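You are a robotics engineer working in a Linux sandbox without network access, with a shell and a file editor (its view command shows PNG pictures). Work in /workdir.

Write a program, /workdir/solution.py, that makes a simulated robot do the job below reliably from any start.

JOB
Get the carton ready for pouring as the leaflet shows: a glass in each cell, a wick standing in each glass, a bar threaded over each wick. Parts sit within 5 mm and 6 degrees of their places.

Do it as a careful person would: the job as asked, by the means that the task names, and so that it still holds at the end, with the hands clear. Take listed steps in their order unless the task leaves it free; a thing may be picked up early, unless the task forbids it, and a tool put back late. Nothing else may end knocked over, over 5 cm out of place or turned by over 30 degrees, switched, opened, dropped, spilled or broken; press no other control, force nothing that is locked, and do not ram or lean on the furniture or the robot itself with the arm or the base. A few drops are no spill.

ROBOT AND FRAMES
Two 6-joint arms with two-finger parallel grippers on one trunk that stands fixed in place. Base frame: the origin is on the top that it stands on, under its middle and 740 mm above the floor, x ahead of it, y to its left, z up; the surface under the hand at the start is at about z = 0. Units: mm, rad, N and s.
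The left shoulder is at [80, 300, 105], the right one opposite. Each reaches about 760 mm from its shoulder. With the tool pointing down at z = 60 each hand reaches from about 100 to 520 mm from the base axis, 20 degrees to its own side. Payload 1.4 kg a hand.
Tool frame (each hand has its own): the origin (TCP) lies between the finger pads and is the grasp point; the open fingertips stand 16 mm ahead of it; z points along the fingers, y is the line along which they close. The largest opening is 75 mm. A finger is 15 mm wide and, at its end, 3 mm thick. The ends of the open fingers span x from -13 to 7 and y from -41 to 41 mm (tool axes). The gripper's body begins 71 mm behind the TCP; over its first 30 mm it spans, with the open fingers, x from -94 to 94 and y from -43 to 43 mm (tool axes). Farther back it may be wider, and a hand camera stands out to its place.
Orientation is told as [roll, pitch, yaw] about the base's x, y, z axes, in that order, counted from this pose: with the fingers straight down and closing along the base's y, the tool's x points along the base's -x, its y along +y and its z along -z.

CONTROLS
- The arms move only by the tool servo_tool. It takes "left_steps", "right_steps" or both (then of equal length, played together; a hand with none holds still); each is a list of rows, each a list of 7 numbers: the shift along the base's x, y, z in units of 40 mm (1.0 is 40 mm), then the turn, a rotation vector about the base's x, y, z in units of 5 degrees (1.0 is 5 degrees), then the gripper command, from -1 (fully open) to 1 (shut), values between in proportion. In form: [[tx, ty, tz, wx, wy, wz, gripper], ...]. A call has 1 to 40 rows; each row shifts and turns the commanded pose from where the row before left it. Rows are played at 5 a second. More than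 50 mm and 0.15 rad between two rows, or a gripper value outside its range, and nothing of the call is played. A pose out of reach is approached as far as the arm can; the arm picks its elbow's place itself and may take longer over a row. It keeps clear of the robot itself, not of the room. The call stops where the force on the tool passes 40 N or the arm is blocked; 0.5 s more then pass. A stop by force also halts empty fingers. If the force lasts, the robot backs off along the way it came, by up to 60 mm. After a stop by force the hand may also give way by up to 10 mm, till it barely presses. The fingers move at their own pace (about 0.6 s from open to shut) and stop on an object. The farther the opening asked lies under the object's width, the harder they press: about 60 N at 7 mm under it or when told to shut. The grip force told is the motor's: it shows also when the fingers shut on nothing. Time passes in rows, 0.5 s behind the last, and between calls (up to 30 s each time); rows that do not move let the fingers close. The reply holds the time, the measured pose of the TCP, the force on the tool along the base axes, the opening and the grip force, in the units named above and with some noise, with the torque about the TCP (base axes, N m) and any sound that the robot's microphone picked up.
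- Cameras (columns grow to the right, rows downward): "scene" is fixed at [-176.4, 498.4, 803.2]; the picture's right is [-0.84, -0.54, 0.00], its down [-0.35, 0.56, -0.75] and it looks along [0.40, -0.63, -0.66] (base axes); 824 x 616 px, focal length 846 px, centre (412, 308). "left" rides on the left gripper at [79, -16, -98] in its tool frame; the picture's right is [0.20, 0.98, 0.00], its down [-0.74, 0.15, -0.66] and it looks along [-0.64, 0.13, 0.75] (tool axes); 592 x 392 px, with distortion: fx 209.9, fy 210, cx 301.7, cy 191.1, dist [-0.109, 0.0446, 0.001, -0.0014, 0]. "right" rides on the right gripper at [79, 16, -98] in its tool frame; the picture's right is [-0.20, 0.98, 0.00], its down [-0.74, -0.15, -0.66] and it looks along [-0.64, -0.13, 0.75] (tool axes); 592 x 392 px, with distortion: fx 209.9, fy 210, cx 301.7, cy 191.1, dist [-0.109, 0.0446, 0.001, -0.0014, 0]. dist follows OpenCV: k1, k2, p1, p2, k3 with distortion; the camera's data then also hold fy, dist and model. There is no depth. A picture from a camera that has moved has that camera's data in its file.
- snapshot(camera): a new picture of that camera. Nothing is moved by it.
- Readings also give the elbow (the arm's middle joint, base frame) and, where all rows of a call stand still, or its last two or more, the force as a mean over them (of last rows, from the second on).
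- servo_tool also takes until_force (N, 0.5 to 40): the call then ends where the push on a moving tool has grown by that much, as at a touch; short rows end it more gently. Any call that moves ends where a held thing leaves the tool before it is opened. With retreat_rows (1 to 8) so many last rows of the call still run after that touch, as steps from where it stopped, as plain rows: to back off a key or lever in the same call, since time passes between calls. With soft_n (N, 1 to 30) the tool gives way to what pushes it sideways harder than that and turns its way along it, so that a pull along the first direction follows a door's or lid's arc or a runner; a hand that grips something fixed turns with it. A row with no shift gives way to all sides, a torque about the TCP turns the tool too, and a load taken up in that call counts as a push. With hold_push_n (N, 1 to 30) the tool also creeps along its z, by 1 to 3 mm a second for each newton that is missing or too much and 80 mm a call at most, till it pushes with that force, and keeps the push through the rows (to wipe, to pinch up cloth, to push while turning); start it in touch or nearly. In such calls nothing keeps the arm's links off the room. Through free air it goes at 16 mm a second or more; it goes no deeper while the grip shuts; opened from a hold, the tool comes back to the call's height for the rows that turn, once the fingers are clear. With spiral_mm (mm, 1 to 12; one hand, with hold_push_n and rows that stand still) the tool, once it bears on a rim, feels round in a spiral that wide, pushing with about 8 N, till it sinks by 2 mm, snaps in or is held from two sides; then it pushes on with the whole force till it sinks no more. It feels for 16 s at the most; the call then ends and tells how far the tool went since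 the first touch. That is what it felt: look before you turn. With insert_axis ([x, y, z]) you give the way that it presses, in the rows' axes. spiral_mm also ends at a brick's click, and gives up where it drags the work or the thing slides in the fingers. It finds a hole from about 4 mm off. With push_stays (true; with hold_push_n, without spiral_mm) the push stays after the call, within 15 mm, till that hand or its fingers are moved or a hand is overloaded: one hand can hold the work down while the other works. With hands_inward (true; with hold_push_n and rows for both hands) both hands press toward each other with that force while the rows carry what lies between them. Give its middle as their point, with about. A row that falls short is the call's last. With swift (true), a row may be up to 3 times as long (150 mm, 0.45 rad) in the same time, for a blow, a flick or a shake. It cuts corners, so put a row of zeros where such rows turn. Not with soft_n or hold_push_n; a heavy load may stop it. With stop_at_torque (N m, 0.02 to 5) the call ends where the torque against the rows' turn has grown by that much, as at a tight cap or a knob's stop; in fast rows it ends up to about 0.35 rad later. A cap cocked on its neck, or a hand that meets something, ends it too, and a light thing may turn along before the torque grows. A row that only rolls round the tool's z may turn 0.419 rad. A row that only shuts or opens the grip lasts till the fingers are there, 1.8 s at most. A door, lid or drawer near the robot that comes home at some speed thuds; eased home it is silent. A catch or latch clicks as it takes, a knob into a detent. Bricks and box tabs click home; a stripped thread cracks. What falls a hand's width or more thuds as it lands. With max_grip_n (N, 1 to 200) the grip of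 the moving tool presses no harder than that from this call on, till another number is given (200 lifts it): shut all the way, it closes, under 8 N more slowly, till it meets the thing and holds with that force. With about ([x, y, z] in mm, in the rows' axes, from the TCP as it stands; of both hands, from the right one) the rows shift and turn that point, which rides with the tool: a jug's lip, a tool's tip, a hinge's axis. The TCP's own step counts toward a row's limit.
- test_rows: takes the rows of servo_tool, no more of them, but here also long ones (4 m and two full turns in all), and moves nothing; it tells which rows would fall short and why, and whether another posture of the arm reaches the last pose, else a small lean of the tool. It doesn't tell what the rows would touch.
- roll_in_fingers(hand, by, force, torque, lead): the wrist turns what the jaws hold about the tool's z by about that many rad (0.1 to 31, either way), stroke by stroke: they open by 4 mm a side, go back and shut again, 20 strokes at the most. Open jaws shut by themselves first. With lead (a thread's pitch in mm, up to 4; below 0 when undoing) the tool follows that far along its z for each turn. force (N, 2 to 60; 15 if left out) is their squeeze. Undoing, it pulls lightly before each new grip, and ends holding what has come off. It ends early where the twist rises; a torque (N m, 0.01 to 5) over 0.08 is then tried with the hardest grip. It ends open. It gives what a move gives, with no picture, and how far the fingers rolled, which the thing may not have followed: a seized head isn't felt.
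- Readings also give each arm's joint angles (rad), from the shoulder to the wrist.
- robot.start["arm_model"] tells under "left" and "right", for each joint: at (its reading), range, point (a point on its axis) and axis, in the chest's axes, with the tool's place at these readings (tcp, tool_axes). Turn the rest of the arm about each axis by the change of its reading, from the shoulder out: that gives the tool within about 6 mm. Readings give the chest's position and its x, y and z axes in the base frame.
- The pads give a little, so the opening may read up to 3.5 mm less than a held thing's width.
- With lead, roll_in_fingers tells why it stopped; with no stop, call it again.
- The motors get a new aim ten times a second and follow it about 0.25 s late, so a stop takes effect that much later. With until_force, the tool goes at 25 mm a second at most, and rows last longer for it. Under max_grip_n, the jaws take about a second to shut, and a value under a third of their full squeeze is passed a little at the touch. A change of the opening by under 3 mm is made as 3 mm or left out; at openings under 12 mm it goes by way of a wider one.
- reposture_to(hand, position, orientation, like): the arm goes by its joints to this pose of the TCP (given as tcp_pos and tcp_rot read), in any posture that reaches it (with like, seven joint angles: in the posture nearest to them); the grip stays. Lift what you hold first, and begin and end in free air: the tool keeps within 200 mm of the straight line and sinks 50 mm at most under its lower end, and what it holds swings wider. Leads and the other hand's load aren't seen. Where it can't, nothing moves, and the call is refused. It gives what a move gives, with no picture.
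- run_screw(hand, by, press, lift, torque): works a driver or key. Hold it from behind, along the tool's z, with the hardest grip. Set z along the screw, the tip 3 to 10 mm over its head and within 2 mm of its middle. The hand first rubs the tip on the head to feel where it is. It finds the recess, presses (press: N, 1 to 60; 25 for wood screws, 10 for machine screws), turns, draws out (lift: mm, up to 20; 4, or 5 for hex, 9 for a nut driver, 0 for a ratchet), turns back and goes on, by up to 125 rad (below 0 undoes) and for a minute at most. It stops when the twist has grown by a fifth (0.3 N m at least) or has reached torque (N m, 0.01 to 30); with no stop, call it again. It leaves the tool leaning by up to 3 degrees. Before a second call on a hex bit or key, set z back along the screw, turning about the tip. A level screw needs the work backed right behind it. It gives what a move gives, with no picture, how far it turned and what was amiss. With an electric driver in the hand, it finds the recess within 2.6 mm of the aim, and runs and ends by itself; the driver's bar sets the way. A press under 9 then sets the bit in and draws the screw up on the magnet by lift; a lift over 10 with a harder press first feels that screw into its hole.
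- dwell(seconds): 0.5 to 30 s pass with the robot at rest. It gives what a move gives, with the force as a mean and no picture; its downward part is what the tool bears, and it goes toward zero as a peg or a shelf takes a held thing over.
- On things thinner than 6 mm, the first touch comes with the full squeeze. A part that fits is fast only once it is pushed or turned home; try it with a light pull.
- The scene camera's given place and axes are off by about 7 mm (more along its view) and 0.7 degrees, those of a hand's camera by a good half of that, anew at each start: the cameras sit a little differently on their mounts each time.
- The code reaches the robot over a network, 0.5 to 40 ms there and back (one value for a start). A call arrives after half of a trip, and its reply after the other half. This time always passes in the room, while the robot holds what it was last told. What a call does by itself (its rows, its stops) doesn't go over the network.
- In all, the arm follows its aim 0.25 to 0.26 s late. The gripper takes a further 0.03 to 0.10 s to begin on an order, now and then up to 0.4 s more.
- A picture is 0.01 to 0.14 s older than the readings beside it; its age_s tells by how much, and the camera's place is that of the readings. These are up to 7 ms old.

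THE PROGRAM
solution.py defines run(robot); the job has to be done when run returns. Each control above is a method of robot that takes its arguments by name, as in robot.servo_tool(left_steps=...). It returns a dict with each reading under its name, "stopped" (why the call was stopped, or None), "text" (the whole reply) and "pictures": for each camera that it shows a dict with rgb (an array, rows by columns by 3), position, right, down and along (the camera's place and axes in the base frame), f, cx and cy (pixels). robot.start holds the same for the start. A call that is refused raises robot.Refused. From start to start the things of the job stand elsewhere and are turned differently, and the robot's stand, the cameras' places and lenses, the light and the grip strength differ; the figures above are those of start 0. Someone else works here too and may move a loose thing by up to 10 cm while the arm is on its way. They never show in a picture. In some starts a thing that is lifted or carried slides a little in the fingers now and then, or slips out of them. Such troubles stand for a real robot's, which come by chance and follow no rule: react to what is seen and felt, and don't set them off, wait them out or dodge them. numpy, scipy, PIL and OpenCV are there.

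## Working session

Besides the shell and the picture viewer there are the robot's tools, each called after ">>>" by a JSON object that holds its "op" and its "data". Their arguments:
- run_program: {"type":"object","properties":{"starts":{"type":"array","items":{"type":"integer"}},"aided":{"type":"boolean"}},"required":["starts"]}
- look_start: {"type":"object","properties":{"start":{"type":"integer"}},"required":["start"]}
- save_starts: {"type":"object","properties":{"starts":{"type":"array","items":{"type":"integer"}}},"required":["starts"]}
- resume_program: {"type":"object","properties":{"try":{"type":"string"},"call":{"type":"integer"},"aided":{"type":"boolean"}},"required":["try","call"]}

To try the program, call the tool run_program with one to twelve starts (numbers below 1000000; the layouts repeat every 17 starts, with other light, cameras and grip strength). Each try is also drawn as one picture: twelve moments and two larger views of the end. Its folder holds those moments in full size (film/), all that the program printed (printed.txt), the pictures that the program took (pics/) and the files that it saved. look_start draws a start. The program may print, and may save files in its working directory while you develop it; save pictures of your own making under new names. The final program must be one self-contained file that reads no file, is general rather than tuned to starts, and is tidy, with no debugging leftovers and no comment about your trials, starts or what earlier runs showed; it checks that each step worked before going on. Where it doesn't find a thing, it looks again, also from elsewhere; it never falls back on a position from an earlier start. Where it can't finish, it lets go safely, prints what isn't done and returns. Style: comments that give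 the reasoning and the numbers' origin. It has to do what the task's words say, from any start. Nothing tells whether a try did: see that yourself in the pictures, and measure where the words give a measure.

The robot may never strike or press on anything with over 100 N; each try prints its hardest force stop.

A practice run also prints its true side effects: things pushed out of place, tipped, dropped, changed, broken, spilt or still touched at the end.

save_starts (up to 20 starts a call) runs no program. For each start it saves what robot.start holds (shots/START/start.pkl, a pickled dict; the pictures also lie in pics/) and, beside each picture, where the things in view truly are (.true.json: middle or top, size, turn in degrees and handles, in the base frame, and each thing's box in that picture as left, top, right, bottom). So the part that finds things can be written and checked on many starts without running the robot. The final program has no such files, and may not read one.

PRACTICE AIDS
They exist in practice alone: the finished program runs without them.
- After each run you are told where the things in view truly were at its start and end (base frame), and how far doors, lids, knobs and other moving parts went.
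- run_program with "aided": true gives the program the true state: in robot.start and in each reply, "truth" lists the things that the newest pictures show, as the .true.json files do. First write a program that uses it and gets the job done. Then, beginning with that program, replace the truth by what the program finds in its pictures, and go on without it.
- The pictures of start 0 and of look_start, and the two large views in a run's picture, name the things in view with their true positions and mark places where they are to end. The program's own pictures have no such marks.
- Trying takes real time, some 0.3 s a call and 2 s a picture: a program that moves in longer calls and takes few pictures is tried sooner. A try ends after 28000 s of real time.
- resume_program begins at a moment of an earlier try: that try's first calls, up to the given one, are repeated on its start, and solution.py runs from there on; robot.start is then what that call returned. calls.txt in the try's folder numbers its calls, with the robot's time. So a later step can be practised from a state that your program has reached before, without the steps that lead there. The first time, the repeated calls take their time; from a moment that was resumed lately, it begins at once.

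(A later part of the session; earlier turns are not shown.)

```bash
cd /workdir && wc -l src/*.py && cat src/10_base.py && cat src/20_view.py
```

```text
   154 src/10_base.py
   255 src/20_view.py
   107 src/30_board.py
   499 src/40_arm.py
   476 src/50_parts.py
   240 src/60_room.py
   425 src/70_job.py
  2156 total
"""Gets the carton ready for pouring: four glasses, then four wicks, then four bars.

The arms read several millimetres and degrees off, while a bar's hole clears its wick by only
2 mm.  So the hand cameras do the measuring: every picture is located against the edges of the
work board and the carton, and these fixes keep an error model of each arm up to date.  Each part
is then measured where it lies, once more in the fingers, and again where it was put.

Lengths are in mm and angles in rad.  Places are told in the board's frame: the origin is on the
table under the board's middle, x points to the leaflet, y away from the rack of bars, z up.
"""

import contextlib
import copy
import itertools

import cv2
import numpy as np
from scipy.spatial.transform import Rotation

# ------------------------------------------------------------------------------------------------
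# Geometry.  A frame is a 4 x 4 matrix; a step is a shift and a rotation vector in outer axes.
# All helpers also take stacks of them.
# ------------------------------------------------------------------------------------------------

X, Y, Z = np.eye(3)


class Trouble(Exception):
    """A step did not work out; the text tells why."""


def turn(vector):
    vector = np.asarray(vector, float)
    return Rotation.from_rotvec(vector.reshape(-1, 3)).as_matrix().reshape(vector.shape + (3,))


def turn_vector(matrix):
    return Rotation.from_matrix(matrix.reshape(-1, 3, 3)).as_rotvec().reshape(matrix.shape[:-1])


def frame_of(rotation=np.eye(3), place=(0, 0, 0)):
    rotation, place = np.asarray(rotation, float), np.asarray(place, float)
    frame = np.zeros(np.broadcast_shapes(rotation.shape[:-2], place.shape[:-1]) + (4, 4))
    frame[..., :3, :3], frame[..., :3, 3], frame[..., 3, 3] = rotation, place, 1
    return frame


def axes_frame(axes, place):
    """The frame with these three rounded axes, made square again."""
    return frame_of(turn(turn_vector(np.array(axes, float).T)), place)


def spun(angle, place=(0, 0, 0)):
    return frame_of(turn(np.multiply.outer(angle, Z)), place)


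def shifted(frame, shift):
    return frame_of(frame[..., :3, :3], frame[..., :3, 3] + shift)


def stepped(frame, step):
    return frame_of(turn(step[..., 3:]) @ frame[..., :3, :3], frame[..., :3, 3] + step[..., :3])


def step_between(start, end):
    spin = turn_vector(end[..., :3, :3] @ np.swapaxes(start[..., :3, :3], -1, -2))
    return np.concatenate([end[..., :3, 3] - start[..., :3, 3], spin], -1)


def carried(frame, points):
    """Points given in a frame, told in the outer one."""
    return points @ np.swapaxes(frame[..., :3, :3], -1, -2) + frame[..., None, :3, 3]


def inverse(frame):
    return np.linalg.inv(frame)


def length(vectors):
    return np.linalg.norm(vectors, axis=-1)


def unit(vectors):
    return vectors / (length(vectors)[..., None] + 1e-12)


def grid(*ranges):
    return np.stack(np.meshgrid(*ranges, indexing="ij"), -1).reshape(-1, len(ranges)).astype(float)


def ring(radius, z, count):
    angle = np.arange(count) * 2 * np.pi / count
    return np.stack([radius * np.cos(angle), radius * np.sin(angle), z + 0 * angle], -1)


def tilt_of(frame):
    return np.arccos(np.clip(frame[..., 2, 2], -1, 1))


def heading_of(frame):
    return np.arctan2(frame[..., 1, 0], frame[..., 0, 0])


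class Solid:
    """A box with these half sizes, or a cone (half height, lower and upper radius) along z.

    A cone with a wall thickness is a tube.
    """

    def __init__(self, frame, size, cone=False, wall=np.inf):
        self.frame, self.size, self.cone, self.wall = frame, np.array(size, float), cone, wall

    @classmethod
    def between(cls, low, high):
        return cls(frame_of(place=np.add(low, high) / 2), np.subtract(high, low) / 2)

    @property
    def corners(self):
        if self.cone:
            half, lower, upper = self.size
            return carried(self.frame, np.concatenate([ring(lower, -half, 12), ring(upper, half, 12)]))
        return carried(self.frame, grid(*np.outer(self.size, [-1, 1])))

    def distance(self, points):
        local = (points - self.frame[:3, 3]) @ self.frame[:3, :3]
        if self.cone:
            half, lower, upper = self.size
            outside = np.hypot(local[..., 0], local[..., 1]) - np.interp(local[..., 2], [-half, half], [lower, upper])
            beyond = np.stack([np.maximum(outside, -outside - self.wall), np.abs(local[..., 2]) - half], -1)
        else:
            beyond = np.abs(local) - self.size
        return length(np.maximum(beyond, 0)) + np.minimum(beyond.max(-1), 0)

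    def hides(self, eye, points):
        """Which of the points lie behind this solid (a cone counts as a cylinder)."""
        start = (eye - self.frame[:3, 3]) @ self.frame[:3, :3]
        ray = (points - eye) @ self.frame[:3, :3] + 1e-9
        if self.cone:
            half, radius = self.size[0], self.size[1:].max()
            flat = (ray[..., :2] ** 2).sum(-1)
            middle = -(ray[..., :2] @ start[:2]) / flat
            spread = np.sqrt(np.maximum(middle ** 2 - (start[:2] @ start[:2] - radius ** 2) / flat, 0))
            one = np.stack([middle - spread, (-half - start[2]) / ray[..., 2]], -1)
            other = np.stack([middle + spread, (half - start[2]) / ray[..., 2]], -1)
        else:
            one, other = (-self.size - start) / ray, (self.size - start) / ray
        enters, leaves = np.minimum(one, other).max(-1), np.maximum(one, other).min(-1)
        hidden = (enters < leaves) & (enters < 0.997) & (leaves > 0)
        if np.isfinite(self.wall):
            # One can look into a tube by its end.
            hidden &= (one[..., 0] > enters - 1e-9) | (other[..., 0] < np.minimum(leaves + 1e-9, 1))
        return hidden


# ------------------------------------------------------------------------------------------------
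# Pictures, and fitting known outlines to them
# ------------------------------------------------------------------------------------------------

class Edges:
    """Points on edges, with the edge's direction and the side on which the channel is higher.

    In the channel "colour" any change counts.  With ridge, the points lie on a thin line that is
    higher than both of its sides.  A soft edge is known only to so many mm.
    """

    def __init__(self, points, along, high, channel="warm", ridge=False, soft=0):
        self.points = np.asarray(points, float)
        self.along = np.broadcast_to(along, self.points.shape)
        self.high = np.broadcast_to(high, self.points.shape)
        self.kind = self.channel, self.ridge, self.soft = channel, ridge, soft

    @classmethod
    def line(cls, start, end, high, spacing, trim=2.5, **kind):
        start, end = np.array(start, float), np.array(end, float)
        span = length(end - start)
        places = np.linspace(trim, span - trim, max(2, int(span / spacing)))
        return cls(start + np.outer(places, unit(end - start)), unit(end - start), high, **kind)

    @classmethod
    def loop(cls, corners, inward, spacing, **kind):
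        """A level polygon, given anticlockwise; inward is 1 if its inside is higher, else -1."""
        corners = np.array(corners, float)
        return cls.join([cls.line(a, b, inward * np.cross(Z, unit(b - a)), spacing, **kind)
                         for a, b in zip(corners, np.roll(corners, -1, 0))])

    @classmethod
    def join(cls, parts):
        return cls(*(np.concatenate([getattr(part, name) for part in parts])
                     for name in ("points", "along", "high")), *parts[0].kind)

    def placed(self, frame):
        rotation = frame[:3, :3].T
        return Edges(carried(frame, self.points), self.along @ rotation, self.high @ rotation, *self.kind)

    def only(self, keep):
        return Edges(self.points[keep], self.along[keep], self.high[keep], *self.kind)


def rectangle(x0, x1, y0, y1, z):
    return [(x0, y0, z), (x1, y0, z), (x1, y1, z), (x0, y1, z)]


class View:
    """One picture with its camera's frame; `covered` marks the pixels of the camera's own hand."""

    def __init__(self, picture, frame):
        self.rgb = np.asarray(picture["rgb"])
        self.focal = np.array([picture["f"], picture.get("fy", picture["f"])])
        self.centre = np.array([picture["cx"], picture["cy"]])
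        self.distortion = np.asarray(picture.get("dist", np.zeros(5)), float)
        self.frame = frame
        self.covered = np.zeros(self.rgb.shape[:2], np.uint8)
        self.channels = {}

    @property
    def eye(self):
        return self.frame[:3, 3]

    def pixels(self, local):
        """Where points given in the camera's own axes appear; those behind it land far outside."""
        depth = np.maximum(local[..., 2], 1e-3)
        x, y = np.clip(local[..., 0] / depth, -4, 4), np.clip(local[..., 1] / depth, -4, 4)
        x = np.where(local[..., 2] < 10, 4, x)
        k1, k2, p1, p2, k3 = self.distortion
        r2 = x * x + y * y
        gain = 1 + r2 * (k1 + r2 * (k2 + r2 * k3))
        bent = [x * gain + 2 * p1 * x * y + p2 * (r2 + 2 * x * x),
                y * gain + p1 * (r2 + 2 * y * y) + 2 * p2 * x * y]
        return np.stack(bent, -1) * self.focal + self.centre

    def detail(self, points):
        """Pixels per mm at these points."""
        return self.focal[0] / length(points - self.eye)

    def project(self, points):
        return self.pixels((points - self.eye) @ self.frame[:3, :3])

    def sample(self, image, pixels):
        """Bilinear samples of an image, or of the channel with that name."""
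        image = self.channels[image] if isinstance(image, str) else image
        count = pixels.size // 2
        # cv2.remap wants a map of under 32767 columns and rows.
        flat = np.zeros((count // 1024 + 1, 1024, 2), np.float32)
        flat.reshape(-1, 2)[:count] = pixels.reshape(-1, 2)
        values = cv2.remap(image, flat, None, cv2.INTER_LINEAR, borderMode=cv2.BORDER_REPLICATE)
        return values.reshape((-1,) + image.shape[2:])[:count].reshape(pixels.shape[:-1] + image.shape[2:])

    def shows(self, pixels, margin=3):
        height, width = self.covered.shape
        inside = ((pixels >= margin) & (pixels <= [width - 1 - margin, height - 1 - margin])).all(-1)
        return inside & (self.sample(self.covered, pixels) == 0)

    def cover(self, points, margin):
        """Marks the convex outline of these points, widened by so many pixels, as hidden."""
        pixels = np.clip(self.project(points), -2000, 2000)
        outline = cv2.convexHull(np.round(pixels).astype(np.int32))
        cv2.fillConvexPoly(self.covered, outline, 1)
        if margin:
            cv2.polylines(self.covered, [outline], True, 1, 2 * margin)

    def balance(self, grey):
        """Makes the channels, with colours told as multiples of the board's dark grey.

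        That takes out exposure and colour cast.  Edges are sought in linear light (gamma 2.2),
        in which the lens's blur does not shift them.
        """
        self.grey = grey
        red, green, blue = np.moveaxis(self.rgb / np.asarray(grey, np.float32), -1, 0).astype(np.float32)
        total = red + green + blue + 0.3
        wood, teal = (cv2.GaussianBlur(1.5 * excess / total, (0, 0), 0.8) for excess in (red - blue, green - red))

        # Highlights streak a glass; closing the gaps leaves only its outline.
        body = cv2.morphologyEx(teal, cv2.MORPH_CLOSE, cv2.getStructuringElement(cv2.MORPH_ELLIPSE, (7, 7)))

        def thin(image, size):
            return cv2.morphologyEx(image, cv2.MORPH_TOPHAT, np.ones((size, size), np.uint8))

        def likeness(image, low, high, blur):
            return cv2.GaussianBlur(np.clip((image - low) / (high - low), 0, 1), (0, 0), blur)

        self.channels = {
            "warm": (red ** 2.2 - blue ** 2.2) / 2.2,
            "light": ((red + green + blue) / 3) ** 2.2 / 2.2,
            "colour": np.dstack([red, green, blue]) ** 2.2 / 2.2,
            "grey": (red + green + blue) / 3,
            "blue": blue,
            "pale": blue ** 2.2 / 2.2,
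            "wood": wood,
            "teal": 4 * np.clip(body, -0.02, 0.07),
            # From 0 to 1, how much a pixel looks like each thing.  Glass reads 0.1 to 0.2 in teal and
            # its rim 0.3 to 0.8 over its sides in blue; a wick reads 1 over its sides; a bar reads 2
            # to 2.5 in green (1.7 on end), the table 1.5; paper reads 2.5 in blue.
            "glass": likeness(body, 0.02, 0.08, 1),
            "rim": likeness(thin(blue, 5), 0.12, 0.4, 1) * likeness(teal, -0.04, 0.02, 1),
            "wick": likeness(cv2.dilate(thin(np.minimum(red, 2 * blue - red), 9), None), 0.3, 0.7, 0.7),
            "bar": likeness(np.minimum(green, 12 * wood), 1.35, 1.85, 1),
            "paper": likeness(blue, 1.4, 2, 1),
        }

    def measure(self, edges, reach, solids=()):
        """Seeks each visible edge point up to `reach` pixels to either side.

        Returns the points, how many pixels the edge moves per mm that they move, how many pixels
        off it was found, a weight from 0 (no edge there) to 1, and whether it is soft.  For a
        soft edge a "pixel" is as wide as its doubt.
        """
        pixels = self.project(edges.points)
        seen = self.shows(pixels, 4)
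        for solid in solids:
            # Teal does not stand out against another glass, so that spoils an edge from behind, too.
            depth = 6 if edges.channel == "teal" and solid.cone else 1
            seen &= ~solid.hides(self.eye, self.eye + depth * (edges.points - self.eye))
            if edges.channel == "pale" and np.isfinite(solid.wall):
                # The glints on a glass's rim are as pale as a wick, so 3 mm over the rim are left out.
                seen &= ~solid.hides(self.eye - 3 * Z, edges.points - 3 * Z)
        edges, pixels = edges.only(seen), pixels[seen]
        slope = (self.project(edges.points[:, None] + 0.1 * np.eye(3)) - pixels[:, None]) / 0.1
        along = unit(np.einsum("ni,nij->nj", edges.along, slope))
        across = along[:, ::-1] * [-1, 1]
        across *= np.where(np.einsum("ni,nij,nj->n", edges.high, slope, across) < 0, -1, 1)[:, None]
        slope = np.einsum("nij,nj->ni", slope, across)
        coarse = np.hypot(1, edges.soft * length(slope))[:, None]
        offsets = np.arange(-reach - 2, reach + 2.01, 0.5)
        spots = (pixels[:, None, None] + offsets[:, None, None] * (coarse * across)[:, None, None]
                 + np.array([-1.2, 0, 1.2])[:, None] * along[:, None, None])
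        profile = self.sample(edges.channel, spots).mean(2)
        if edges.ridge:
            # The bright side of a mere step must not pass for a ridge.
            left, right = profile[:, :-8], profile[:, 8:]
            response = profile[:, 4:-4] - (left + right) / 2 - 0.4 * np.abs(left - right)
        else:
            response = profile[:, 6:-2] - profile[:, 2:-6]
        rising = np.ones(response.shape[:2])
        if response.ndim == 3:
            rising, response = np.sign(response.sum(2)), length(response) / np.sqrt(3)
        offsets = offsets[4:-4]
        best = np.argmax(response * (1 - 0.3 * (offsets / reach) ** 2), 1)
        inner = np.clip(best, 1, len(offsets) - 2)
        before, peak, after = (response[np.arange(len(best)), inner + k] for k in (-1, 0, 1))
        vertex = 0.5 * (before - after) / np.minimum(before - 2 * peak + after, -1e-6)
        # A bright side blooms by about 0.2 px.  The grain makes steps of up to 0.06.
        bloom = 0 if edges.ridge else 0.2 * rising[np.arange(len(best)), best]
        found = offsets[inner] + 0.5 * np.clip(vertex, -1, 1) + bloom
        weight = np.clip((peak - 0.06) / 0.2, 0, 1) * (best == inner)
        return edges.points, slope / coarse, found, weight, np.full(len(found), edges.soft > 0)


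# Neighbouring edge points err alike (bevels, shading), so each counts as 0.6 px off, about three
# times their scatter.
EDGE_ERROR = 0.6


class Fit:
    """The frame that brings outlines and pictures together, kept near an expected frame.

    `observe(frame, reach)` gives a list of View.measure results; `spread` is the covariance of
    the step from the expected frame.  With camera, the frame is the viewer's and the edges stand
    still.  `share` is the part of the visible outline that was found in its place; `merit`, also
    from 0 to 1, weighs in how clearly and how closely it was.
    """

    def __init__(self, observe, expected, spread, reaches, start=None, camera=False):
        self.frame = expected if start is None else start
        prior = np.linalg.inv(spread)
        for reach in reaches:
            points, slope, found, strength, soft = map(np.concatenate, zip(*observe(self.frame, reach)))
            effect = np.hstack([slope, np.cross(points - self.frame[:3, 3], slope)]) * (-1 if camera else 1)
            pull = prior @ step_between(self.frame, expected)
            step = np.zeros(6)
            for scale in np.maximum(reach / np.array([1, 1.7, 3, 5]), 0.6):
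                weight = strength / (1 + ((found - effect @ step) / scale) ** 2) ** 2 / EDGE_ERROR ** 2
                self.information = effect.T @ (weight[:, None] * effect)
                step = np.linalg.solve(self.information + prior, effect.T @ (weight * found) + pull)
            self.frame = stepped(self.frame, step)
        rest = found - effect @ step
        there = (np.abs(rest) < 1) & (strength > 0.2)
        self.count = there.sum()
        self.share = max(there[~soft].sum() / max((~soft).sum(), 10), 0.8 * there[soft].sum() / max(soft.sum(), 16))
        self.size = max(len(rest), 10)
        self.merit = np.sum(np.minimum(2 * strength, 1) / (1 + (rest / 0.7) ** 2)) / self.size
        self.spread = np.linalg.inv(self.information + prior)
        # What the pictures say by themselves; the weak extra term keeps unseen directions still.
        self.scatter = np.linalg.inv(self.information + np.diag([1e-3] * 3 + [10] * 3))
        self.unbiased = stepped(self.frame, self.scatter @ effect.T @ (weight * rest))


def spread_of(shift, spin, rotation=np.eye(3), lever=np.zeros(3)):
    """The covariance of a step with these standard deviations along and about the given axes.

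    The lever leads from the point about which it turns to the frame that makes the step.
    """
    effect = np.kron(np.eye(2), rotation)
    effect[:3, 3:] = np.cross(rotation.T, lever).T
    deviations = np.concatenate([np.broadcast_to(shift, 3), np.broadcast_to(spin, 3)])
    return effect @ np.diag(deviations ** 2.0) @ effect.T


def climb(score, spread, rounds=6, count=300):
    """The step that scores best, by drawing steps and narrowing in on the best tenth of them."""
    chance = np.random.default_rng(0)
    prior, middle = np.linalg.inv(spread), np.zeros(len(spread))
    for _ in range(rounds):
        steps = chance.multivariate_normal(middle, spread, count, method="cholesky")
        merit = score(steps) - 0.5 * np.einsum("ni,ij,nj->n", steps, prior, steps)
        best = steps[np.argsort(-merit)[:count // 10]]
        middle, spread = best.mean(0), np.cov(best.T) + 0.15 * spread
    return middle
```

```bash
cd /workdir && cat src/30_board.py; cat dev/build.sh
```

```text
# ------------------------------------------------------------------------------------------------
# The work board and what is fixed on it.  Sizes were measured in the hand cameras' pictures;
# outlines are those of the flat top faces, which bevels make up to 0.8 mm smaller.
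# ------------------------------------------------------------------------------------------------

BOARD_TOP = 13.0
MAT = np.array([155.1, 375.5])              # half sizes of the grey face; a 5 mm wooden rim follows
CELLS = [-93.0, -31.0, 31.0, 93.0]          # y of the 51 mm cells' middles
CELL_FLOOR = 16.0
CARTON_TOP = 46.0
RAIL_TOP = 25.0

TABLE = Solid.between((-900, -1200, -50), (900, 1200, 0))
# Behind the table is a wall, and by its far left corner a tall shelf.
WALLS = [Solid.between((365, -1200, 0), (900, 1200, 900)), Solid.between((40, 700, 0), (900, 1200, 900))]
BOARD = Solid.between((-160, -380, -50), (160, 380, BOARD_TOP))
CARTON = Solid.between((-29.2, -122.1, 0), (29.2, 122.1, CARTON_TOP - 0.5))
STOPS = [Solid.between((-40, -87, 0), (40, 87, 20)), Solid.between((-22, -135, 0), (22, 135, 26.5))]
RAILS = [Solid.between((-114, y - 3.2, 0), (114, y + 3.2, RAIL_TOP - 0.8)) for y in (-325.2, -265.2)]

BOLD_EDGES = Edges.join([Edges.loop(rectangle(-MAT[0], MAT[0], -MAT[1], MAT[1], BOARD_TOP), -1, 6),
                         Edges.loop(rectangle(-29.22, 29.22, -122.15, 122.15, CARTON_TOP), 1, 4)])
ALL_EDGES = Edges.join(
    [BOLD_EDGES]
    + [Edges.loop(rectangle(-25.8, 25.8, max(y - 26.35, -118.8), min(y + 26.35, 118.8), 45.8), -1, 5)
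       for y in CELLS]
    + [Edges.loop(rectangle(-114.2, 114.2, y - 3.2, y + 3.2, 24.5), 1, 5) for y in (-325.2, -265.2)]
    + [Edges.line((40.1 * s, -85, 20.4), (40.1 * s, 85, 20.4), -s * X, 5) for s in (-1, 1)]
    + [Edges.line((-22, 135 * s, 26.85), (22, 135 * s, 26.85), -s * Y, 4) for s in (-1, 1)])


def wood_pattern():
    """Points just inside and outside the board's and the carton's outline: 1 on wood, -1 on grey."""
    loops = [(rectangle(-149, 149, -369, 369, BOARD_TOP), 14, -1), (rectangle(-163, 163, -383, 383, 8), 14, 1),
             (rectangle(-22, 22, -116, 116, 44), 6, 1), (rectangle(-52, 52, -146, 146, 20), 8, -1),
             (rectangle(-100, 100, -325, -265, RAIL_TOP), 12, 1), (rectangle(-100, 100, 265, 325, RAIL_TOP), 12, -1)]
    points = [Edges.loop(corners, 1, spacing).points for corners, spacing, _ in loops]
    return np.concatenate(points), np.concatenate([np.full(len(p), loop[2]) for p, loop in zip(points, loops)])


PATTERN, PATTERN_SIGN = wood_pattern()


def board_grey(view):
    """The colour of the board's grey face in this view, or None if too little of it shows."""
    pixels = view.project(grid(np.linspace(-140, 140, 30), np.linspace(-360, 360, 70), [BOARD_TOP]))
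    colours = view.sample(cv2.blur(view.rgb, (5, 5)), pixels[view.shows(pixels)]).astype(float)
    neutral = np.abs(colours[:, :2] - colours[:, 2:]).max(1, initial=0) < 0.1 * colours.sum(1)
    colours = colours[neutral & (colours.sum(1) > 90) & (colours.sum(1) < 400)]
    return np.median(colours, 0) if len(colours) > 40 else None


def pattern_score(view, frames, blur):
    """How well the pattern of wood and grey fits if the camera had each of these frames."""
    # Wood reads 0.3 to 0.45 in its channel, the grey face 0.
    wood = cv2.GaussianBlur(np.clip(view.channels["wood"] / 0.28, 0, 1) - 0.5, (0, 0), blur)
    pixels = view.pixels(carried(inverse(frames), PATTERN))
    return (view.sample(wood, pixels) * view.shows(pixels)) @ PATTERN_SIGN


def locate_camera(view, spread, solids):
    """Fits the view's camera frame to the board's edges; `spread` tells how far off it may be."""
    expected = view.frame

    def observe(frame, reach):
        view.frame = frame
        # The closely spaced edges would be mistaken for each other in a wide search.
        return [view.measure(BOLD_EDGES if reach > 3 else ALL_EDGES, reach, [CARTON] + solids)]

    start, reaches = None, (4, 3, 2, 2)
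    doubt = view.focal[0] * np.sqrt(np.trace(spread[:3, :3]) / view.eye[2] ** 2 + np.trace(spread[3:, 3:]))
    if doubt > 4:
        start = stepped(expected, climb(lambda steps: pattern_score(view, stepped(expected, steps), 2) / 2, spread))
        reaches = (8, 5) + reaches
    fit = Fit(observe, expected, spread, reaches, start, camera=True)
    view.located = fit.count >= 40 and fit.share > 0.55
    view.frame = fit.frame if view.located else expected
    return fit


def find_board(picture, solids):
    """The scene camera's view, located on the board, and the robot's base in the board's frame.

    The solids, given in the base frame, hide part of the picture.  None if the board is not found.
    """
    given = axes_frame([picture[name] for name in ("right", "down", "along")], picture["position"])
    view = View(picture, given)
    for solid in solids:
        view.cover(solid.corners, 0)
    view.balance((70, 70, 70))
    # The board lies somewhere before the robot, with the rack on its right-hand side.
    places = grid(np.arange(200, 520, 14), np.arange(-400, 260, 14), np.radians(np.arange(-40, 41, 4)))
    boards = spun(places[:, 2], places * [1, 1, 0])
    scores = np.concatenate([pattern_score(view, inverse(part) @ given, 3) for part in np.array_split(boards, 20)])
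    view.frame = inverse(boards[np.argmax(scores)]) @ given
    grey = board_grey(view)
    if grey is None:
        return None
    view.balance(grey)
    # The board's doubt (12 mm, 2 degrees) swings the camera round it; its own is 7 mm, 0.7 degrees.
    spread = spread_of((12, 12, 1), (0.002, 0.002, 0.035), lever=view.eye) + spread_of(10, 0.012)
    locate_camera(view, spread, [])
    if not view.located:
        return None
    # The board lies flat, which tells the camera's tilt; only its given place and heading are used.
    heading = turn_vector(view.frame[:3, :3] @ given[:3, :3].T)[2]
    return view, spun(heading, (view.eye - turn(heading * Z) @ given[:3, 3]) * [1, 1, 0])
#!/bin/sh
# build.sh [dev]
cd /workdir
first=1; : > solution.py
for f in src/*.py; do
  python3 - "$f" >> solution.py <<'PY'
import sys
print(open(sys.argv[1]).read().rstrip()+"\n\n")
PY
done
python3 - <<'PY'
s=open('/workdir/solution.py').read().rstrip()+"\n"; open('/workdir/solution.py','w').write(s)
PY
[ "$1" = dev ] && cat dev/wrap.py >> solution.py
python3 -m py_compile solution.py && wc -l solution.py
```

```bash
cd /workdir && cat src/40_arm.py
```

```text
# ------------------------------------------------------------------------------------------------
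# The arms
# ------------------------------------------------------------------------------------------------

JOINTS = [0, 1, 3, 4, 5, 6]                 # the third of the seven readings is no joint
SHOULDER = np.eye(6)[1]                     # a turn of the shoulder alone, forward and down
WIDEST = 75.0
TOOL_DOWN = np.diag([-1.0, 1.0, -1.0])

# A finger is a triangular plate, triangulated from its own camera at several openings.  By the
# tool's z: the x of its back edge, and its thickness at its front edge, which is at x = 7.2.
FINGER_Z = [-60, -49, -37, -22.5, -14, -4.5, 4, 10, 15.7]
FINGER_BACK = [-85, -70, -56, -40, -32, -23.3, -15.3, -10, -5]
FINGER_THICKNESS = [25, 20.4, 15.5, 9.6, 6.6, 4.7, 3.3, 2.5, 2]
FINGER_FRONT = 7.2


def finger_points(gap, side, spacing=7.0, top=-60):
    points = []
    for z in np.arange(FINGER_Z[-1], top - 1, -spacing):
        back, thickness = np.interp(z, FINGER_Z, FINGER_BACK), np.interp(z, FINGER_Z, FINGER_THICKNESS)
        across = np.linspace(back, FINGER_FRONT, 2 + int((FINGER_FRONT - back) / (2 * spacing)))
        points.append(grid(across, side * (gap / 2 + np.array([0, thickness])), [z]))
    return np.concatenate(points)


def finger_edges(gap):
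    """The fingers' outline as their camera sees it: front outer edge, back inner edge and tip."""
    parts = []
    for side in (-1, 1):
        z = np.arange(-46, 11, 2.0)
        outer = np.stack([FINGER_FRONT + 0 * z, side * (gap / 2 + np.interp(z, FINGER_Z, FINGER_THICKNESS)), z], 1)
        z = np.arange(-15, 11, 1.2)
        behind_pad = np.interp(z, [-17, 4], [1.4, 0.4])
        inner = np.stack([np.interp(z, FINGER_Z, FINGER_BACK), side * (gap / 2 + behind_pad), z], 1)
        tip = grid([5.2], side * (gap / 2 + np.linspace(0.9, 1.3, 6)), [15.2])
        parts += [Edges(outer, np.gradient(outer, axis=0), side * Y, "light"),
                  Edges(inner, np.gradient(inner, axis=0), -side * Y, "light"), Edges(tip, Y, X + Z, "light")]
    return Edges.join(parts)


# The error model of an arm: (name, expected values, standard deviations), as found by fitting it
# to some hundred located pictures.
#   base     step of the whole arm, on top of the scene camera's idea of it
#   zero     offsets of the joints' readings
#   mount    step of the camera on the hand, in tool axes
#   sag      give of the joints per N m of weight
#   lean     play of the joints that the weight takes up
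#   play     play of the joints that a change of direction takes up
ERRORS = [("base", [0, 0, -1, 0, -0.014, 0], [18, 14, 4, 0.006, 0.007, 0.025]),
          ("zero", [0] * 6, [0.01, 0.008, 0.02, 0.05, 0.025, 0.03]),
          ("mount", [0] * 6, [3.5, 3.5, 3.5, 0.006, 0.006, 0.006]),
          ("sag", [0, 0.0008, 0.001, 0.009, 0.01, 0], [1e-5, 0.0004, 0.002, 0.004, 0.004, 1e-5]),
          ("lean", [0, 0, 0, 0.004, 0.001, 0], [1e-5, 0.001, 1e-5, 0.005, 0.002, 1e-5]),
          ("play", [0.0027, 0.001, 0.001, 0.0013, 0.0023, 0.005], [0.001, 0.0007, 0.001, 0.001, 0.0015, 0.005])]
EXPECTED_ERRORS = np.concatenate([row[1] for row in ERRORS])
ERROR_DEVIATIONS = np.concatenate([row[2] for row in ERRORS])
# What that model leaves unexplained in each joint.
JOINT_SCATTER = np.array([1.0, 0.7, 0.7, 1.0, 1.5, 2.5]) * 1e-3
# Rough masses (kg) of the links from the upper arm on; the fitted sag sets their scale.
LINK_MASSES = np.array([0.7, 1.0, 0.5, 0.4, 0.7])
# How far the command must lead each joint before it slides, and how far off it then comes to rest.
FRICTION = np.array([5.5, 16, 13, 11.5, 9, 9]) * 1e-3
LANDING_SCATTER = 2.5e-3


class Linkage:
    """Where an arm's tool truly is at given joint readings, learnt from located pictures."""

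    def __init__(self, start, side):
        model = start["arm_model"][side]
        chest = frame_of(place=start["chest position"])
        self.zero_at = np.array(model["at"])[JOINTS]
        self.limits = np.array(model["range"])[JOINTS].T
        self.points = carried(chest, np.array(model["point"])[JOINTS])
        self.axes = unit(np.array(model["axis"])[JOINTS])
        self.tool = chest @ axes_frame(model["tool_axes"], model["tcp"])
        picture = start["pictures"][side]
        camera = axes_frame([picture[name] for name in ("right", "down", "along")], picture["position"])
        self.given_mount = inverse(self.tool) @ camera
        self.given_base = np.eye(4)                 # till the scene camera has found the board
        self.expected, self.prior = EXPECTED_ERRORS.copy(), np.diag(ERROR_DEVIATIONS ** 2)
        self.errors, self.doubt = self.expected, self.prior
        self.fixes = {}         # by joint readings: those, the slack, the camera's frame and its information

    def forget(self):
        self.errors, self.doubt, self.fixes = self.expected, self.prior, {}

    @property
    def base(self):
        """The robot's base in the board's frame, as this arm has it."""
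        foot = frame_of(place=self.points[0])
        return self.given_base @ stepped(foot, self.errors[:6]) @ inverse(foot)

    @property
    def mount(self):
        return stepped(self.given_mount, self.errors[12:18])

    @property
    def play(self):
        return np.maximum(self.errors[30:], 1e-3)

    def chain(self, joints, base=np.eye(4)):
        """The tool's frame, and a point and the axis of each joint, for a faultless arm."""
        angles = joints - self.zero_at
        rotations = turn(angles[..., None] * self.axes)
        links = frame_of(rotations, self.points - np.einsum("...jab,jb->...ja", rotations, self.points))
        frame, points, axes = np.broadcast_to(base, angles.shape[:-1] + (4, 4)), [], []
        for j in range(6):
            points.append(frame[..., :3, :3] @ self.points[j] + frame[..., :3, 3])
            axes.append(frame[..., :3, :3] @ self.axes[j])
            frame = frame @ links[..., j, :, :]
        return frame @ self.tool, np.stack(points, -2), np.stack(axes, -2)

    def joint_terms(self, joints, slack):
        """What sag, lean and play are multiplied with; slack is -1 to 1, by the way last turned."""
        tool, points, axes = self.chain(joints)
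        hand = carried(tool, np.array([[-40.0, 0, -85]]))
        centres = np.concatenate([(points[..., 1:5, :] + points[..., 2:, :]) / 2, hand], -2)
        # Joint j bears the links from its own on.
        weights = np.triu(np.ones((6, 5)), -1) * LINK_MASSES * 9.81e-3
        lever = weights @ centres - weights.sum(1)[:, None] * points
        torque = (np.cross(lever, -Z) * axes).sum(-1)
        return torque, np.tanh(torque / 0.03), -slack + 0 * torque

    def true_chain(self, joints, slack=0):
        zero, sag, lean, play = self.errors[6:12], *self.errors[18:].reshape(3, 6)
        torque, side, lag = self.joint_terms(joints, slack)
        return self.chain(joints + zero + sag * torque + lean * side + play * lag, self.base)

    @staticmethod
    def effects(points, axes, place):
        """The step at `place` per rad of each joint, as columns."""
        return np.swapaxes(np.concatenate([np.cross(axes, place[..., None, :] - points), axes], -1), -1, -2)

    def camera(self, joints, slack):
        """The camera's frame, its step per unit of each error, and the covariance of the rest."""
        tool, points, axes = self.true_chain(joints, slack)
        frame = tool @ self.mount
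        effects = self.effects(points, axes, frame[..., :3, 3])
        whole = np.zeros(effects.shape)
        whole[..., :3, :3] = whole[..., 3:, 3:] = self.given_base[:3, :3]
        lever = frame[..., None, :3, 3] - points[..., :1, :]
        whole[..., :3, 3:] = np.swapaxes(np.cross(self.given_base[:3, :3].T, lever), -1, -2)
        mount = np.zeros(effects.shape)
        mount[..., :3, :3] = mount[..., 3:, 3:] = tool[..., :3, :3]
        terms = [effects * term[..., None, :] for term in self.joint_terms(joints, slack)]
        rest = (effects * JOINT_SCATTER ** 2) @ np.swapaxes(effects, -1, -2) + spread_of(0.25, 0.0007)
        return frame, np.concatenate([whole, effects, mount] + terms, -1), rest

    def learn(self):
        """Fits the error model to all fixes; one that disagrees with the rest loses its weight."""
        joints, slack, seen, information = map(np.array, zip(*self.fixes.values()))
        prior = np.linalg.inv(self.prior)
        for _ in range(3):
            frames, effects, rest = self.camera(joints, slack)
            weights = information - information @ np.linalg.solve(information + np.linalg.inv(rest), information)
            misses = step_between(frames, seen)
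            squares = np.einsum("ni,nij,nj->n", misses, weights, misses)
            weights /= 1 + squares[:, None, None] / (3 * max(np.median(squares), 6))
            self.doubt = np.linalg.inv(prior + np.einsum("nia,nib->ab", effects, weights @ effects))
            pull = prior @ (self.expected - self.errors) + np.einsum("nia,nij,nj->a", effects, weights, misses)
            self.errors = self.errors + self.doubt @ pull

    def solve(self, frames, seed=None):
        """Joint readings that bring the tool to these frames, and how far (rad) they stay from the
        joints' ends; that is negative where a frame is out of reach."""
        if seed is None:
            # Elbow up, hand down, and the arm turned toward the frame.
            way = (inverse(self.base) @ frames)[..., :3, 3] - self.points[0]
            seed = np.zeros(frames.shape[:-2] + (6,)) + [0, 0.3, 1.6, 0.9, np.pi / 2, 0]
            seed[..., 0] = np.arctan2(way[..., 1], way[..., 0]) * np.sign(self.axes[0, 2])
        joints = seed + np.zeros(frames.shape[:-2] + (6,))
        scale = np.array([1, 1, 1, 200, 200, 200])     # a rad weighs as much as 200 mm
        for _ in range(20):
            tool, points, axes = self.true_chain(joints)
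            miss = step_between(tool, frames) * scale
            if np.abs(miss).max() < 0.02:
                break
            effects = self.effects(points, axes, tool[..., :3, 3]) * scale[:, None]
            back = np.swapaxes(effects, -1, -2)
            step = np.linalg.solve(back @ effects + 100 * np.eye(6), back @ miss[..., None])[..., 0]
            step /= np.maximum(np.abs(step).max(-1, keepdims=True) / 0.5, 1)
            joints = np.clip(joints + step, *self.limits)
        return joints, np.where(length(miss) < 0.5, self.room(joints), -1.0)

    def room(self, joints):
        """How far (rad) the joints are from their ends.

        The true stops lie 0.035 rad beyond the told range, less the reading's offset.  The arm is
        straight at an elbow reading of 0.3; near that, a few mm of error in its reach make the
        elbow and wrist truly stand far from where they are read.
        """
        low, high = self.limits + [[-0.035], [0.035]] - self.errors[6:12]
        room = np.minimum(joints - np.maximum(low, self.limits[0]), np.minimum(high, self.limits[1]) - joints)
        bend = np.maximum(joints[..., 2] - 0.3, 0.01)
        return np.min([room.min(-1), bend - 0.28, high[3] - joints[..., 3] - 0.03 / bend], 0)


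class Arm:
    """One arm with its gripper and camera: its state, and moves that allow for its friction."""

    def __init__(self, robot, side):
        self.robot, self.side = robot, side
        self.linkage = Linkage(robot.start, side)
        self.joints, self.slack = self.linkage.zero_at.copy(), np.zeros(6)
        self.read(robot.start)
        self.aim = self.linkage.chain(self.joints)[0]       # the pose last commanded
        self.lead = np.array([-FRICTION, FRICTION])         # for turning down, and up
        self.grip = -1.0
        self.berth = 0.0                                    # extra room that it gives the robot's body
        self.held = None                                    # the part in the fingers,
        self.hold = None                                    # its frame in the tool's,
        self.anchor = None                                  # and that frame's prior (with covariance)
        self.grey = (70, 70, 70)
        self.last_fix = None
        self.fingers_seen = False
        self.lens = View(robot.start["pictures"][side], np.eye(4))
        self.cover_hand(self.lens, inverse(self.linkage.mount), WIDEST)

    def read(self, reply):
        """Takes the joints from a reply; they are rounded to 0.1 degrees, the TCP is finer."""
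        self.reply, joints = reply, np.array(reply[self.side + "_joint angles"])[JOINTS]
        told = frame_of(Rotation.from_euler("xyz", reply[self.side + "_tcp_rot"]).as_matrix() @ TOOL_DOWN,
                        reply[self.side + "_tcp_pos"])
        tool, points, axes = self.linkage.chain(joints)
        weight = 6e-4 / np.array([0.1] * 3 + [8e-4] * 3)
        effects = self.linkage.effects(points, axes, tool[:3, 3]) * weight[:, None]
        joints += np.linalg.solve(effects.T @ effects + np.eye(6), effects.T @ (step_between(tool, told) * weight))
        self.slack = np.clip(self.slack + (joints - self.joints) / self.linkage.play, -1, 1)
        self.joints, self.gap, self.squeeze = joints, reply[self.side + "_finger_gap"], reply[self.side + "_grip_force"]

    def holds(self, part):
        """Whether the fingers press on such a part; empty ones may stick a wick's width apart."""
        return part.GAPS[0] < self.gap < part.GAPS[1] and self.squeeze > 3

    def correction(self, place):
        """What the last picture showed beyond the error model; it holds near where it was taken."""
        if self.last_fix is None:
            return np.eye(4)
        modelled, seen = self.last_fix
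        trust = np.exp(-(length(place - modelled[:3, 3]) / 120) ** 2)
        return stepped(modelled, trust * step_between(modelled, seen)) @ inverse(modelled)

    @property
    def tool(self):
        frame = self.linkage.true_chain(self.joints, self.slack)[0]
        return self.correction(frame[:3, 3]) @ frame

    def solve(self, frames):
        """Like Linkage.solve, for frames near the present one."""
        place = frames.reshape(-1, 4, 4)[-1, :3, 3]
        return self.linkage.solve(inverse(self.correction(place)) @ frames, self.joints)

    def send(self, rows, **options):
        try:
            reply = self.robot.servo_tool(**{self.side + "_steps": rows}, **options)
        except self.robot.Refused as refusal:
            raise Trouble(f"the {self.side} arm refused to move: {refusal}") from None
        self.read(reply)
        if f"{self.side} hand out of reach" in reply["text"]:
            # The joints' ends are allowed for, so it is the controller's own guard of the robot's body.
            self.berth += 15
            self.halt("fell short of its way")
        if reply["stopped"]:
            self.halt(reply["stopped"])

    def halt(self, why):
        """Gives up a move.  Rows count from the commanded pose, so that is reset to the measured one."""
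        self.aim = self.linkage.chain(self.joints)[0]
        place, angles, joints = (self.reply[f"{self.side}_{name}"] for name in ("tcp_pos", "tcp_rot", "joint angles"))
        with contextlib.suppress(self.robot.Refused):
            self.read(self.robot.reposture_to(hand=self.side, position=place, orientation=angles, like=joints))
        raise Trouble(f"the {self.side} arm {why}")

    def play_rows(self, commands):
        """Plays these joint commands, one a row; rows too long for the controller are split."""
        rows, aims = [], [self.aim]
        for frame in self.linkage.chain(np.array(commands))[0]:
            step = step_between(aims[-1], frame)
            parts = int(max(length(step[:3]) / 48, length(step[3:]) / 0.145)) + 1
            row = np.concatenate([step[:3] / 40, np.degrees(step[3:]) / 5]) / parts
            rows += [row.tolist() + [self.grip]] * parts
            aims += list(stepped(aims[-1], np.outer(np.arange(1, parts + 1) / parts, step)))
        for first in range(0, len(rows), 40):
            self.send(rows[first:first + 40])
            self.aim = aims[min(first + 40, len(rows))]

    def follow(self, path, pace):
        """Goes through these joint readings at about `pace` mm a row.

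        A joint sticks until its command leads it by its friction.  So each joint that has to turn
        gets that lead at once, and loses it again at the end, so that it does not creep on.
        """
        knots = np.vstack([self.joints, path])
        tools = self.linkage.chain(knots)[0]
        spans = np.maximum(length(np.diff(tools[:, :3, 3], axis=0)), 250 * np.abs(np.diff(knots, axis=0)).max(1))
        marks = np.concatenate([[0], np.cumsum(spans + 1e-6)])
        # Half speed in the first and last row eases the start and the stop.
        speeds = np.ones(int(marks[-1] / pace) + 2)
        speeds[[0, -1]] = 0.5
        times = np.concatenate([[0], np.cumsum(speeds)]) / speeds.sum() * marks[-1]
        wanted = np.stack([np.interp(times, marks, column) for column in knots.T], 1)
        ways = np.sign(np.diff(wanted, axis=0)) * (np.ptp(wanted, axis=0) > 1e-3)
        ways = np.vstack([ways[:1], ways, ways[-1:], 0 * ways[-1:]])
        wanted = np.vstack([wanted, wanted[-1], wanted[-1]])
        self.play_rows(wanted + self.lead.mean(0) + ways * np.diff(self.lead, axis=0) / 2)
        # The friction changes with the posture; what each joint fell short tells how.
        for j in np.flatnonzero(ways[-2]):
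            self.lead[int(ways[-2, j] > 0), j] += 0.3 * np.clip(wanted[-1, j] - self.joints[j], -0.012, 0.012)

    def glide(self, goal, pace=6):
        """Moves the tool to a frame near by, along a straight line."""
        start = self.tool
        step = step_between(start, goal)
        shares = np.linspace(0, 1, 2 + int(length(step[:3]) / 10))[1:]
        path, room = self.solve(stepped(start, np.outer(shares, step)))
        if room.min() < 0:
            raise Trouble(f"the {self.side} arm cannot reach there")
        self.follow(path, pace)

    def miss(self, goal, limits, point):
        """The step from a point of the tool to where it is in the goal frame, in multiples of the
        limits (level, in height, and in angle), and the largest of the three."""
        at = frame_of(place=point)
        miss = step_between(self.tool @ at, goal @ at) / np.repeat(limits, [2, 1, 3])
        return miss, max(length(miss[:2]), abs(miss[2]), length(miss[3:]))

    def settle(self, goal, limits, point=np.zeros(3)):
        """Brings a point of the tool to where it is in the goal frame, within the limits if it can.

        Every joint that moves comes to rest a little off, so each try turns only those that help
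        more than that.
        """
        if self.miss(goal, (5, 5, 0.08), point)[1] > 1:
            self.glide(goal)
        scale = 1 / np.repeat(limits, [2, 1, 3])
        for _ in range(6):
            miss, worst = self.miss(goal, limits, point)
            if worst < 1:
                return
            at, (_, points, axes) = self.tool @ frame_of(place=point), self.linkage.true_chain(self.joints, self.slack)
            effects = self.linkage.effects(points, axes, at[:3, 3]) * scale[:, None]
            choices = []
            for moving in list(itertools.product((False, True), repeat=6))[1:]:
                chosen, step = effects[:, list(moving)], np.zeros(6)
                step[list(moving)] = np.linalg.lstsq(chosen, miss, rcond=None)[0]
                cost = length(miss - effects @ step) ** 2 + (chosen ** 2).sum() * (0.5 * LANDING_SCATTER) ** 2
                choices.append((cost, step))
            step = min(choices, key=lambda choice: choice[0])[1]
            # A joint that reverses has to cross its play before the link follows.
            step += (np.sign(step) - self.slack) * self.linkage.play * (step != 0)
            self.follow([self.joints + step], 4)

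    def lower(self, height, point):
        """Brings a point of the tool to this height by the shoulder alone.

        The other joints stay stuck, and near the shoulder's height its arc is all but plumb, so
        this is the truest way down that the arm has.
        """
        place, (_, points, axes) = carried(self.tool, point[None])[0], self.linkage.true_chain(self.joints)
        rise = self.linkage.effects(points, axes, place)[2, 1]
        self.follow([self.joints + SHOULDER * (height - place[2]) / rise], 3)

    def open_to(self, gap, **options):
        """Works the fingers, and waits till they have come to rest."""
        grip = float(np.clip(1 - 2 * gap / WIDEST, -1, 1))
        if grip != self.grip:
            self.grip = grip
            for _ in range(4):
                before = self.gap
                self.send([[0] * 6 + [grip]], **options)
                if min(abs(self.gap - before), abs(self.gap - gap)) < 0.6:
                    break

    def body(self, joints, gap):
        """Balls (centres and radii) that enclose the hand, wrist and forearm at these readings."""
        tool, points, _ = self.linkage.true_chain(joints)
        camera = self.linkage.mount[:3, 3]
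        fingers = np.concatenate([finger_points(gap, side) for side in (-1, 1)])
        # The slide under the fingers is 100 x 125 mm when open; the camera is a 20 mm cube on a rod.
        slide = grid(np.linspace(-82, -4, 5), np.linspace(-1, 1, 6) * max(38, gap / 2 + 14), [-70, -90])
        rod = np.linspace(camera + [6, 0, -7], [-15, 0, -135], 6)
        motor = grid([-44], [0], [-120, -150, -180])
        forearm = points[..., 3:4, :] + np.linspace(0, 1, 6)[:, None] * (points[..., 2:3, :] - points[..., 3:4, :])
        centres = [carried(tool, np.concatenate([fingers, slide, rod, motor])), points[..., 4:5, :], forearm]
        # All but the fingers are padded by 4 mm.
        radii = np.repeat([0, 17, 22, 13, 40, 42, 46], [len(fingers), len(slide), 1, 5, 3, 1, 6])
        return np.concatenate(centres, -2), radii

    @property
    def shoulder(self):
        return self.linkage.true_chain(self.joints)[1][1]

    def post(self, foot, height, radius):
        """An upright part of the robot as a solid; its foot is told in the base frame."""
        return Solid(self.linkage.base @ frame_of(place=foot + height / 2 * Z), (height / 2, radius, radius), True)

    def column(self, berth=0):
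        """The arm's foot with the shoulder on it."""
        return self.post(self.linkage.points[0] * [1, 1, 0], 150, 52 + berth)

    @property
    def solids(self):
        """The whole arm, roughly; the fingers come last."""
        tool, points, _ = self.linkage.true_chain(self.joints)
        links = [Solid(frame_of(turn(np.arccos(unit(b - a)[2]) * unit(np.cross(Z, b - a))), (a + b) / 2),
                       (length(b - a) / 2 + 50, 60, 60), True) for a, b in (points[1:3], points[2:4])]
        return [self.column(), *links, Solid(tool @ frame_of(place=(0, 0, -130)), (95, 66, 70)),
                Solid(tool @ frame_of(place=(-30, 0, -22)), (50, 60, 38))]

    def raised(self, tools, height, pivots):
        """These frames lifted and tipped as the shoulder alone would, but with the pivots going straight up.

        The wrist cannot bend enough to point straight down above z = 125; this way it need not.
        """
        way = (pivots - self.shoulder) * [1, 1, 0]
        height = np.asarray(height, float)[..., None]
        tipped = turn(np.cross(way, Z) * height / length(way)[..., None] ** 2)
        return frame_of(tipped, pivots + height * Z) @ frame_of(place=-pivots) @ tools

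    def snapshot(self):
        """A new view from this hand, at the frame that the error model expects."""
        picture = self.robot.snapshot(camera=self.side)["pictures"][self.side]
        view = View(picture, self.linkage.camera(self.joints, self.slack)[0])
        view.joints, view.slack, view.gap = self.joints.copy(), self.slack.copy(), self.gap
        return view

    def cover_hand(self, view, tool, gap):
        view.covered[:] = 0
        # Until the fingers have been seen, the camera's 4 mm doubt shifts them by up to 14 px.
        margin = 2 if self.fingers_seen else 14
        for side in (-1, 1):
            for top, bottom in ((-15, 16), (-60, -12)):
                points = finger_points(gap, side, 3.0, top)
                view.cover(carried(tool, points[points[:, 2] < bottom]), margin)
        view.cover(carried(tool, grid([-94, 4], [-66, 66], [-57, -100])), margin)

    def locate(self, view, solids):
        """Locates one of this hand's views on the board, and learns from it; tells what share of the edges it found."""
        linkage = self.linkage
        view.frame, effects, rest = linkage.camera(view.joints, view.slack)
        self.cover_hand(view, view.frame @ inverse(linkage.mount), view.gap)
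        grey = board_grey(view)
        self.grey = self.grey if grey is None else grey
        view.balance(self.grey)
        fit = locate_camera(view, effects @ linkage.doubt @ effects.T + 2 * rest, solids)
        if view.located:
            linkage.fixes[view.joints.tobytes()] = view.joints, view.slack, fit.unbiased, fit.information
            linkage.learn()
        view.tool = view.frame @ inverse(linkage.mount)
        self.last_fix = (linkage.true_chain(view.joints, view.slack)[0], view.tool) if view.located else None
        return fit.share

    def calibrate(self, views, solids):
        """Learns the arm's errors afresh from views of the open hand; tells if they then all agree with the board.

        While the errors are unknown, the first view may snap to the wrong edges and lead the others
        astray; then they find some 60 % of their edges instead of 75 to 90.  So each is tried first.
        """
        def agreement(first, rounds=1):
            self.linkage.forget()
            return np.mean([self.locate(view, solids) for view in views[first:] + views[:first] + views * (rounds - 1)])

        if not self.fingers_seen:
            self.find_fingers(views)
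        return agreement(max(range(len(views)), key=agreement), 2) > 0.68 and self.fingers_seen

    def find_fingers(self, views):
        """Measures the camera's place on the hand by the open fingers' outline in these views.

        The fingers are dark and stand still in the picture, so the brightest that each pixel ever
        was shows them against a light ground.
        """
        linkage, view = self.linkage, views[-1]
        kept = view.frame, view.covered, view.channels
        grey = np.max([each.channels["grey"] for each in views], 0)
        view.channels, view.covered = {"light": np.minimum(grey, 1.8) ** 2.2 / 2.2}, 0 * view.covered
        edges = finger_edges(view.gap)
        dark = cv2.GaussianBlur(np.clip(1.4 - grey, -0.3, 0.3), (0, 0), 1.5)
        spread = np.diag(ERROR_DEVIATIONS[12:18] ** 2)

        def score(steps):
            mounts = inverse(stepped(linkage.given_mount, steps))
            inside, outside = (view.sample(dark, view.pixels(carried(mounts, edges.points + k * unit(edges.high))))
                               for k in (-1.5, 1.5))
            return (inside - outside).sum(1)

        def observe(frame, reach):
            view.frame = frame
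            return [view.measure(edges, reach)]

        start = stepped(linkage.given_mount, climb(score, spread))
        fit = Fit(observe, linkage.given_mount, spread, (4, 3, 2, 2), start, camera=True)
        view.frame, view.covered, view.channels = kept
        if fit.share > 0.7:
            linkage.expected[12:18] = step_between(linkage.given_mount, fit.frame)
            linkage.prior[12:18, 12:18] = fit.spread
            self.fingers_seen = True
```

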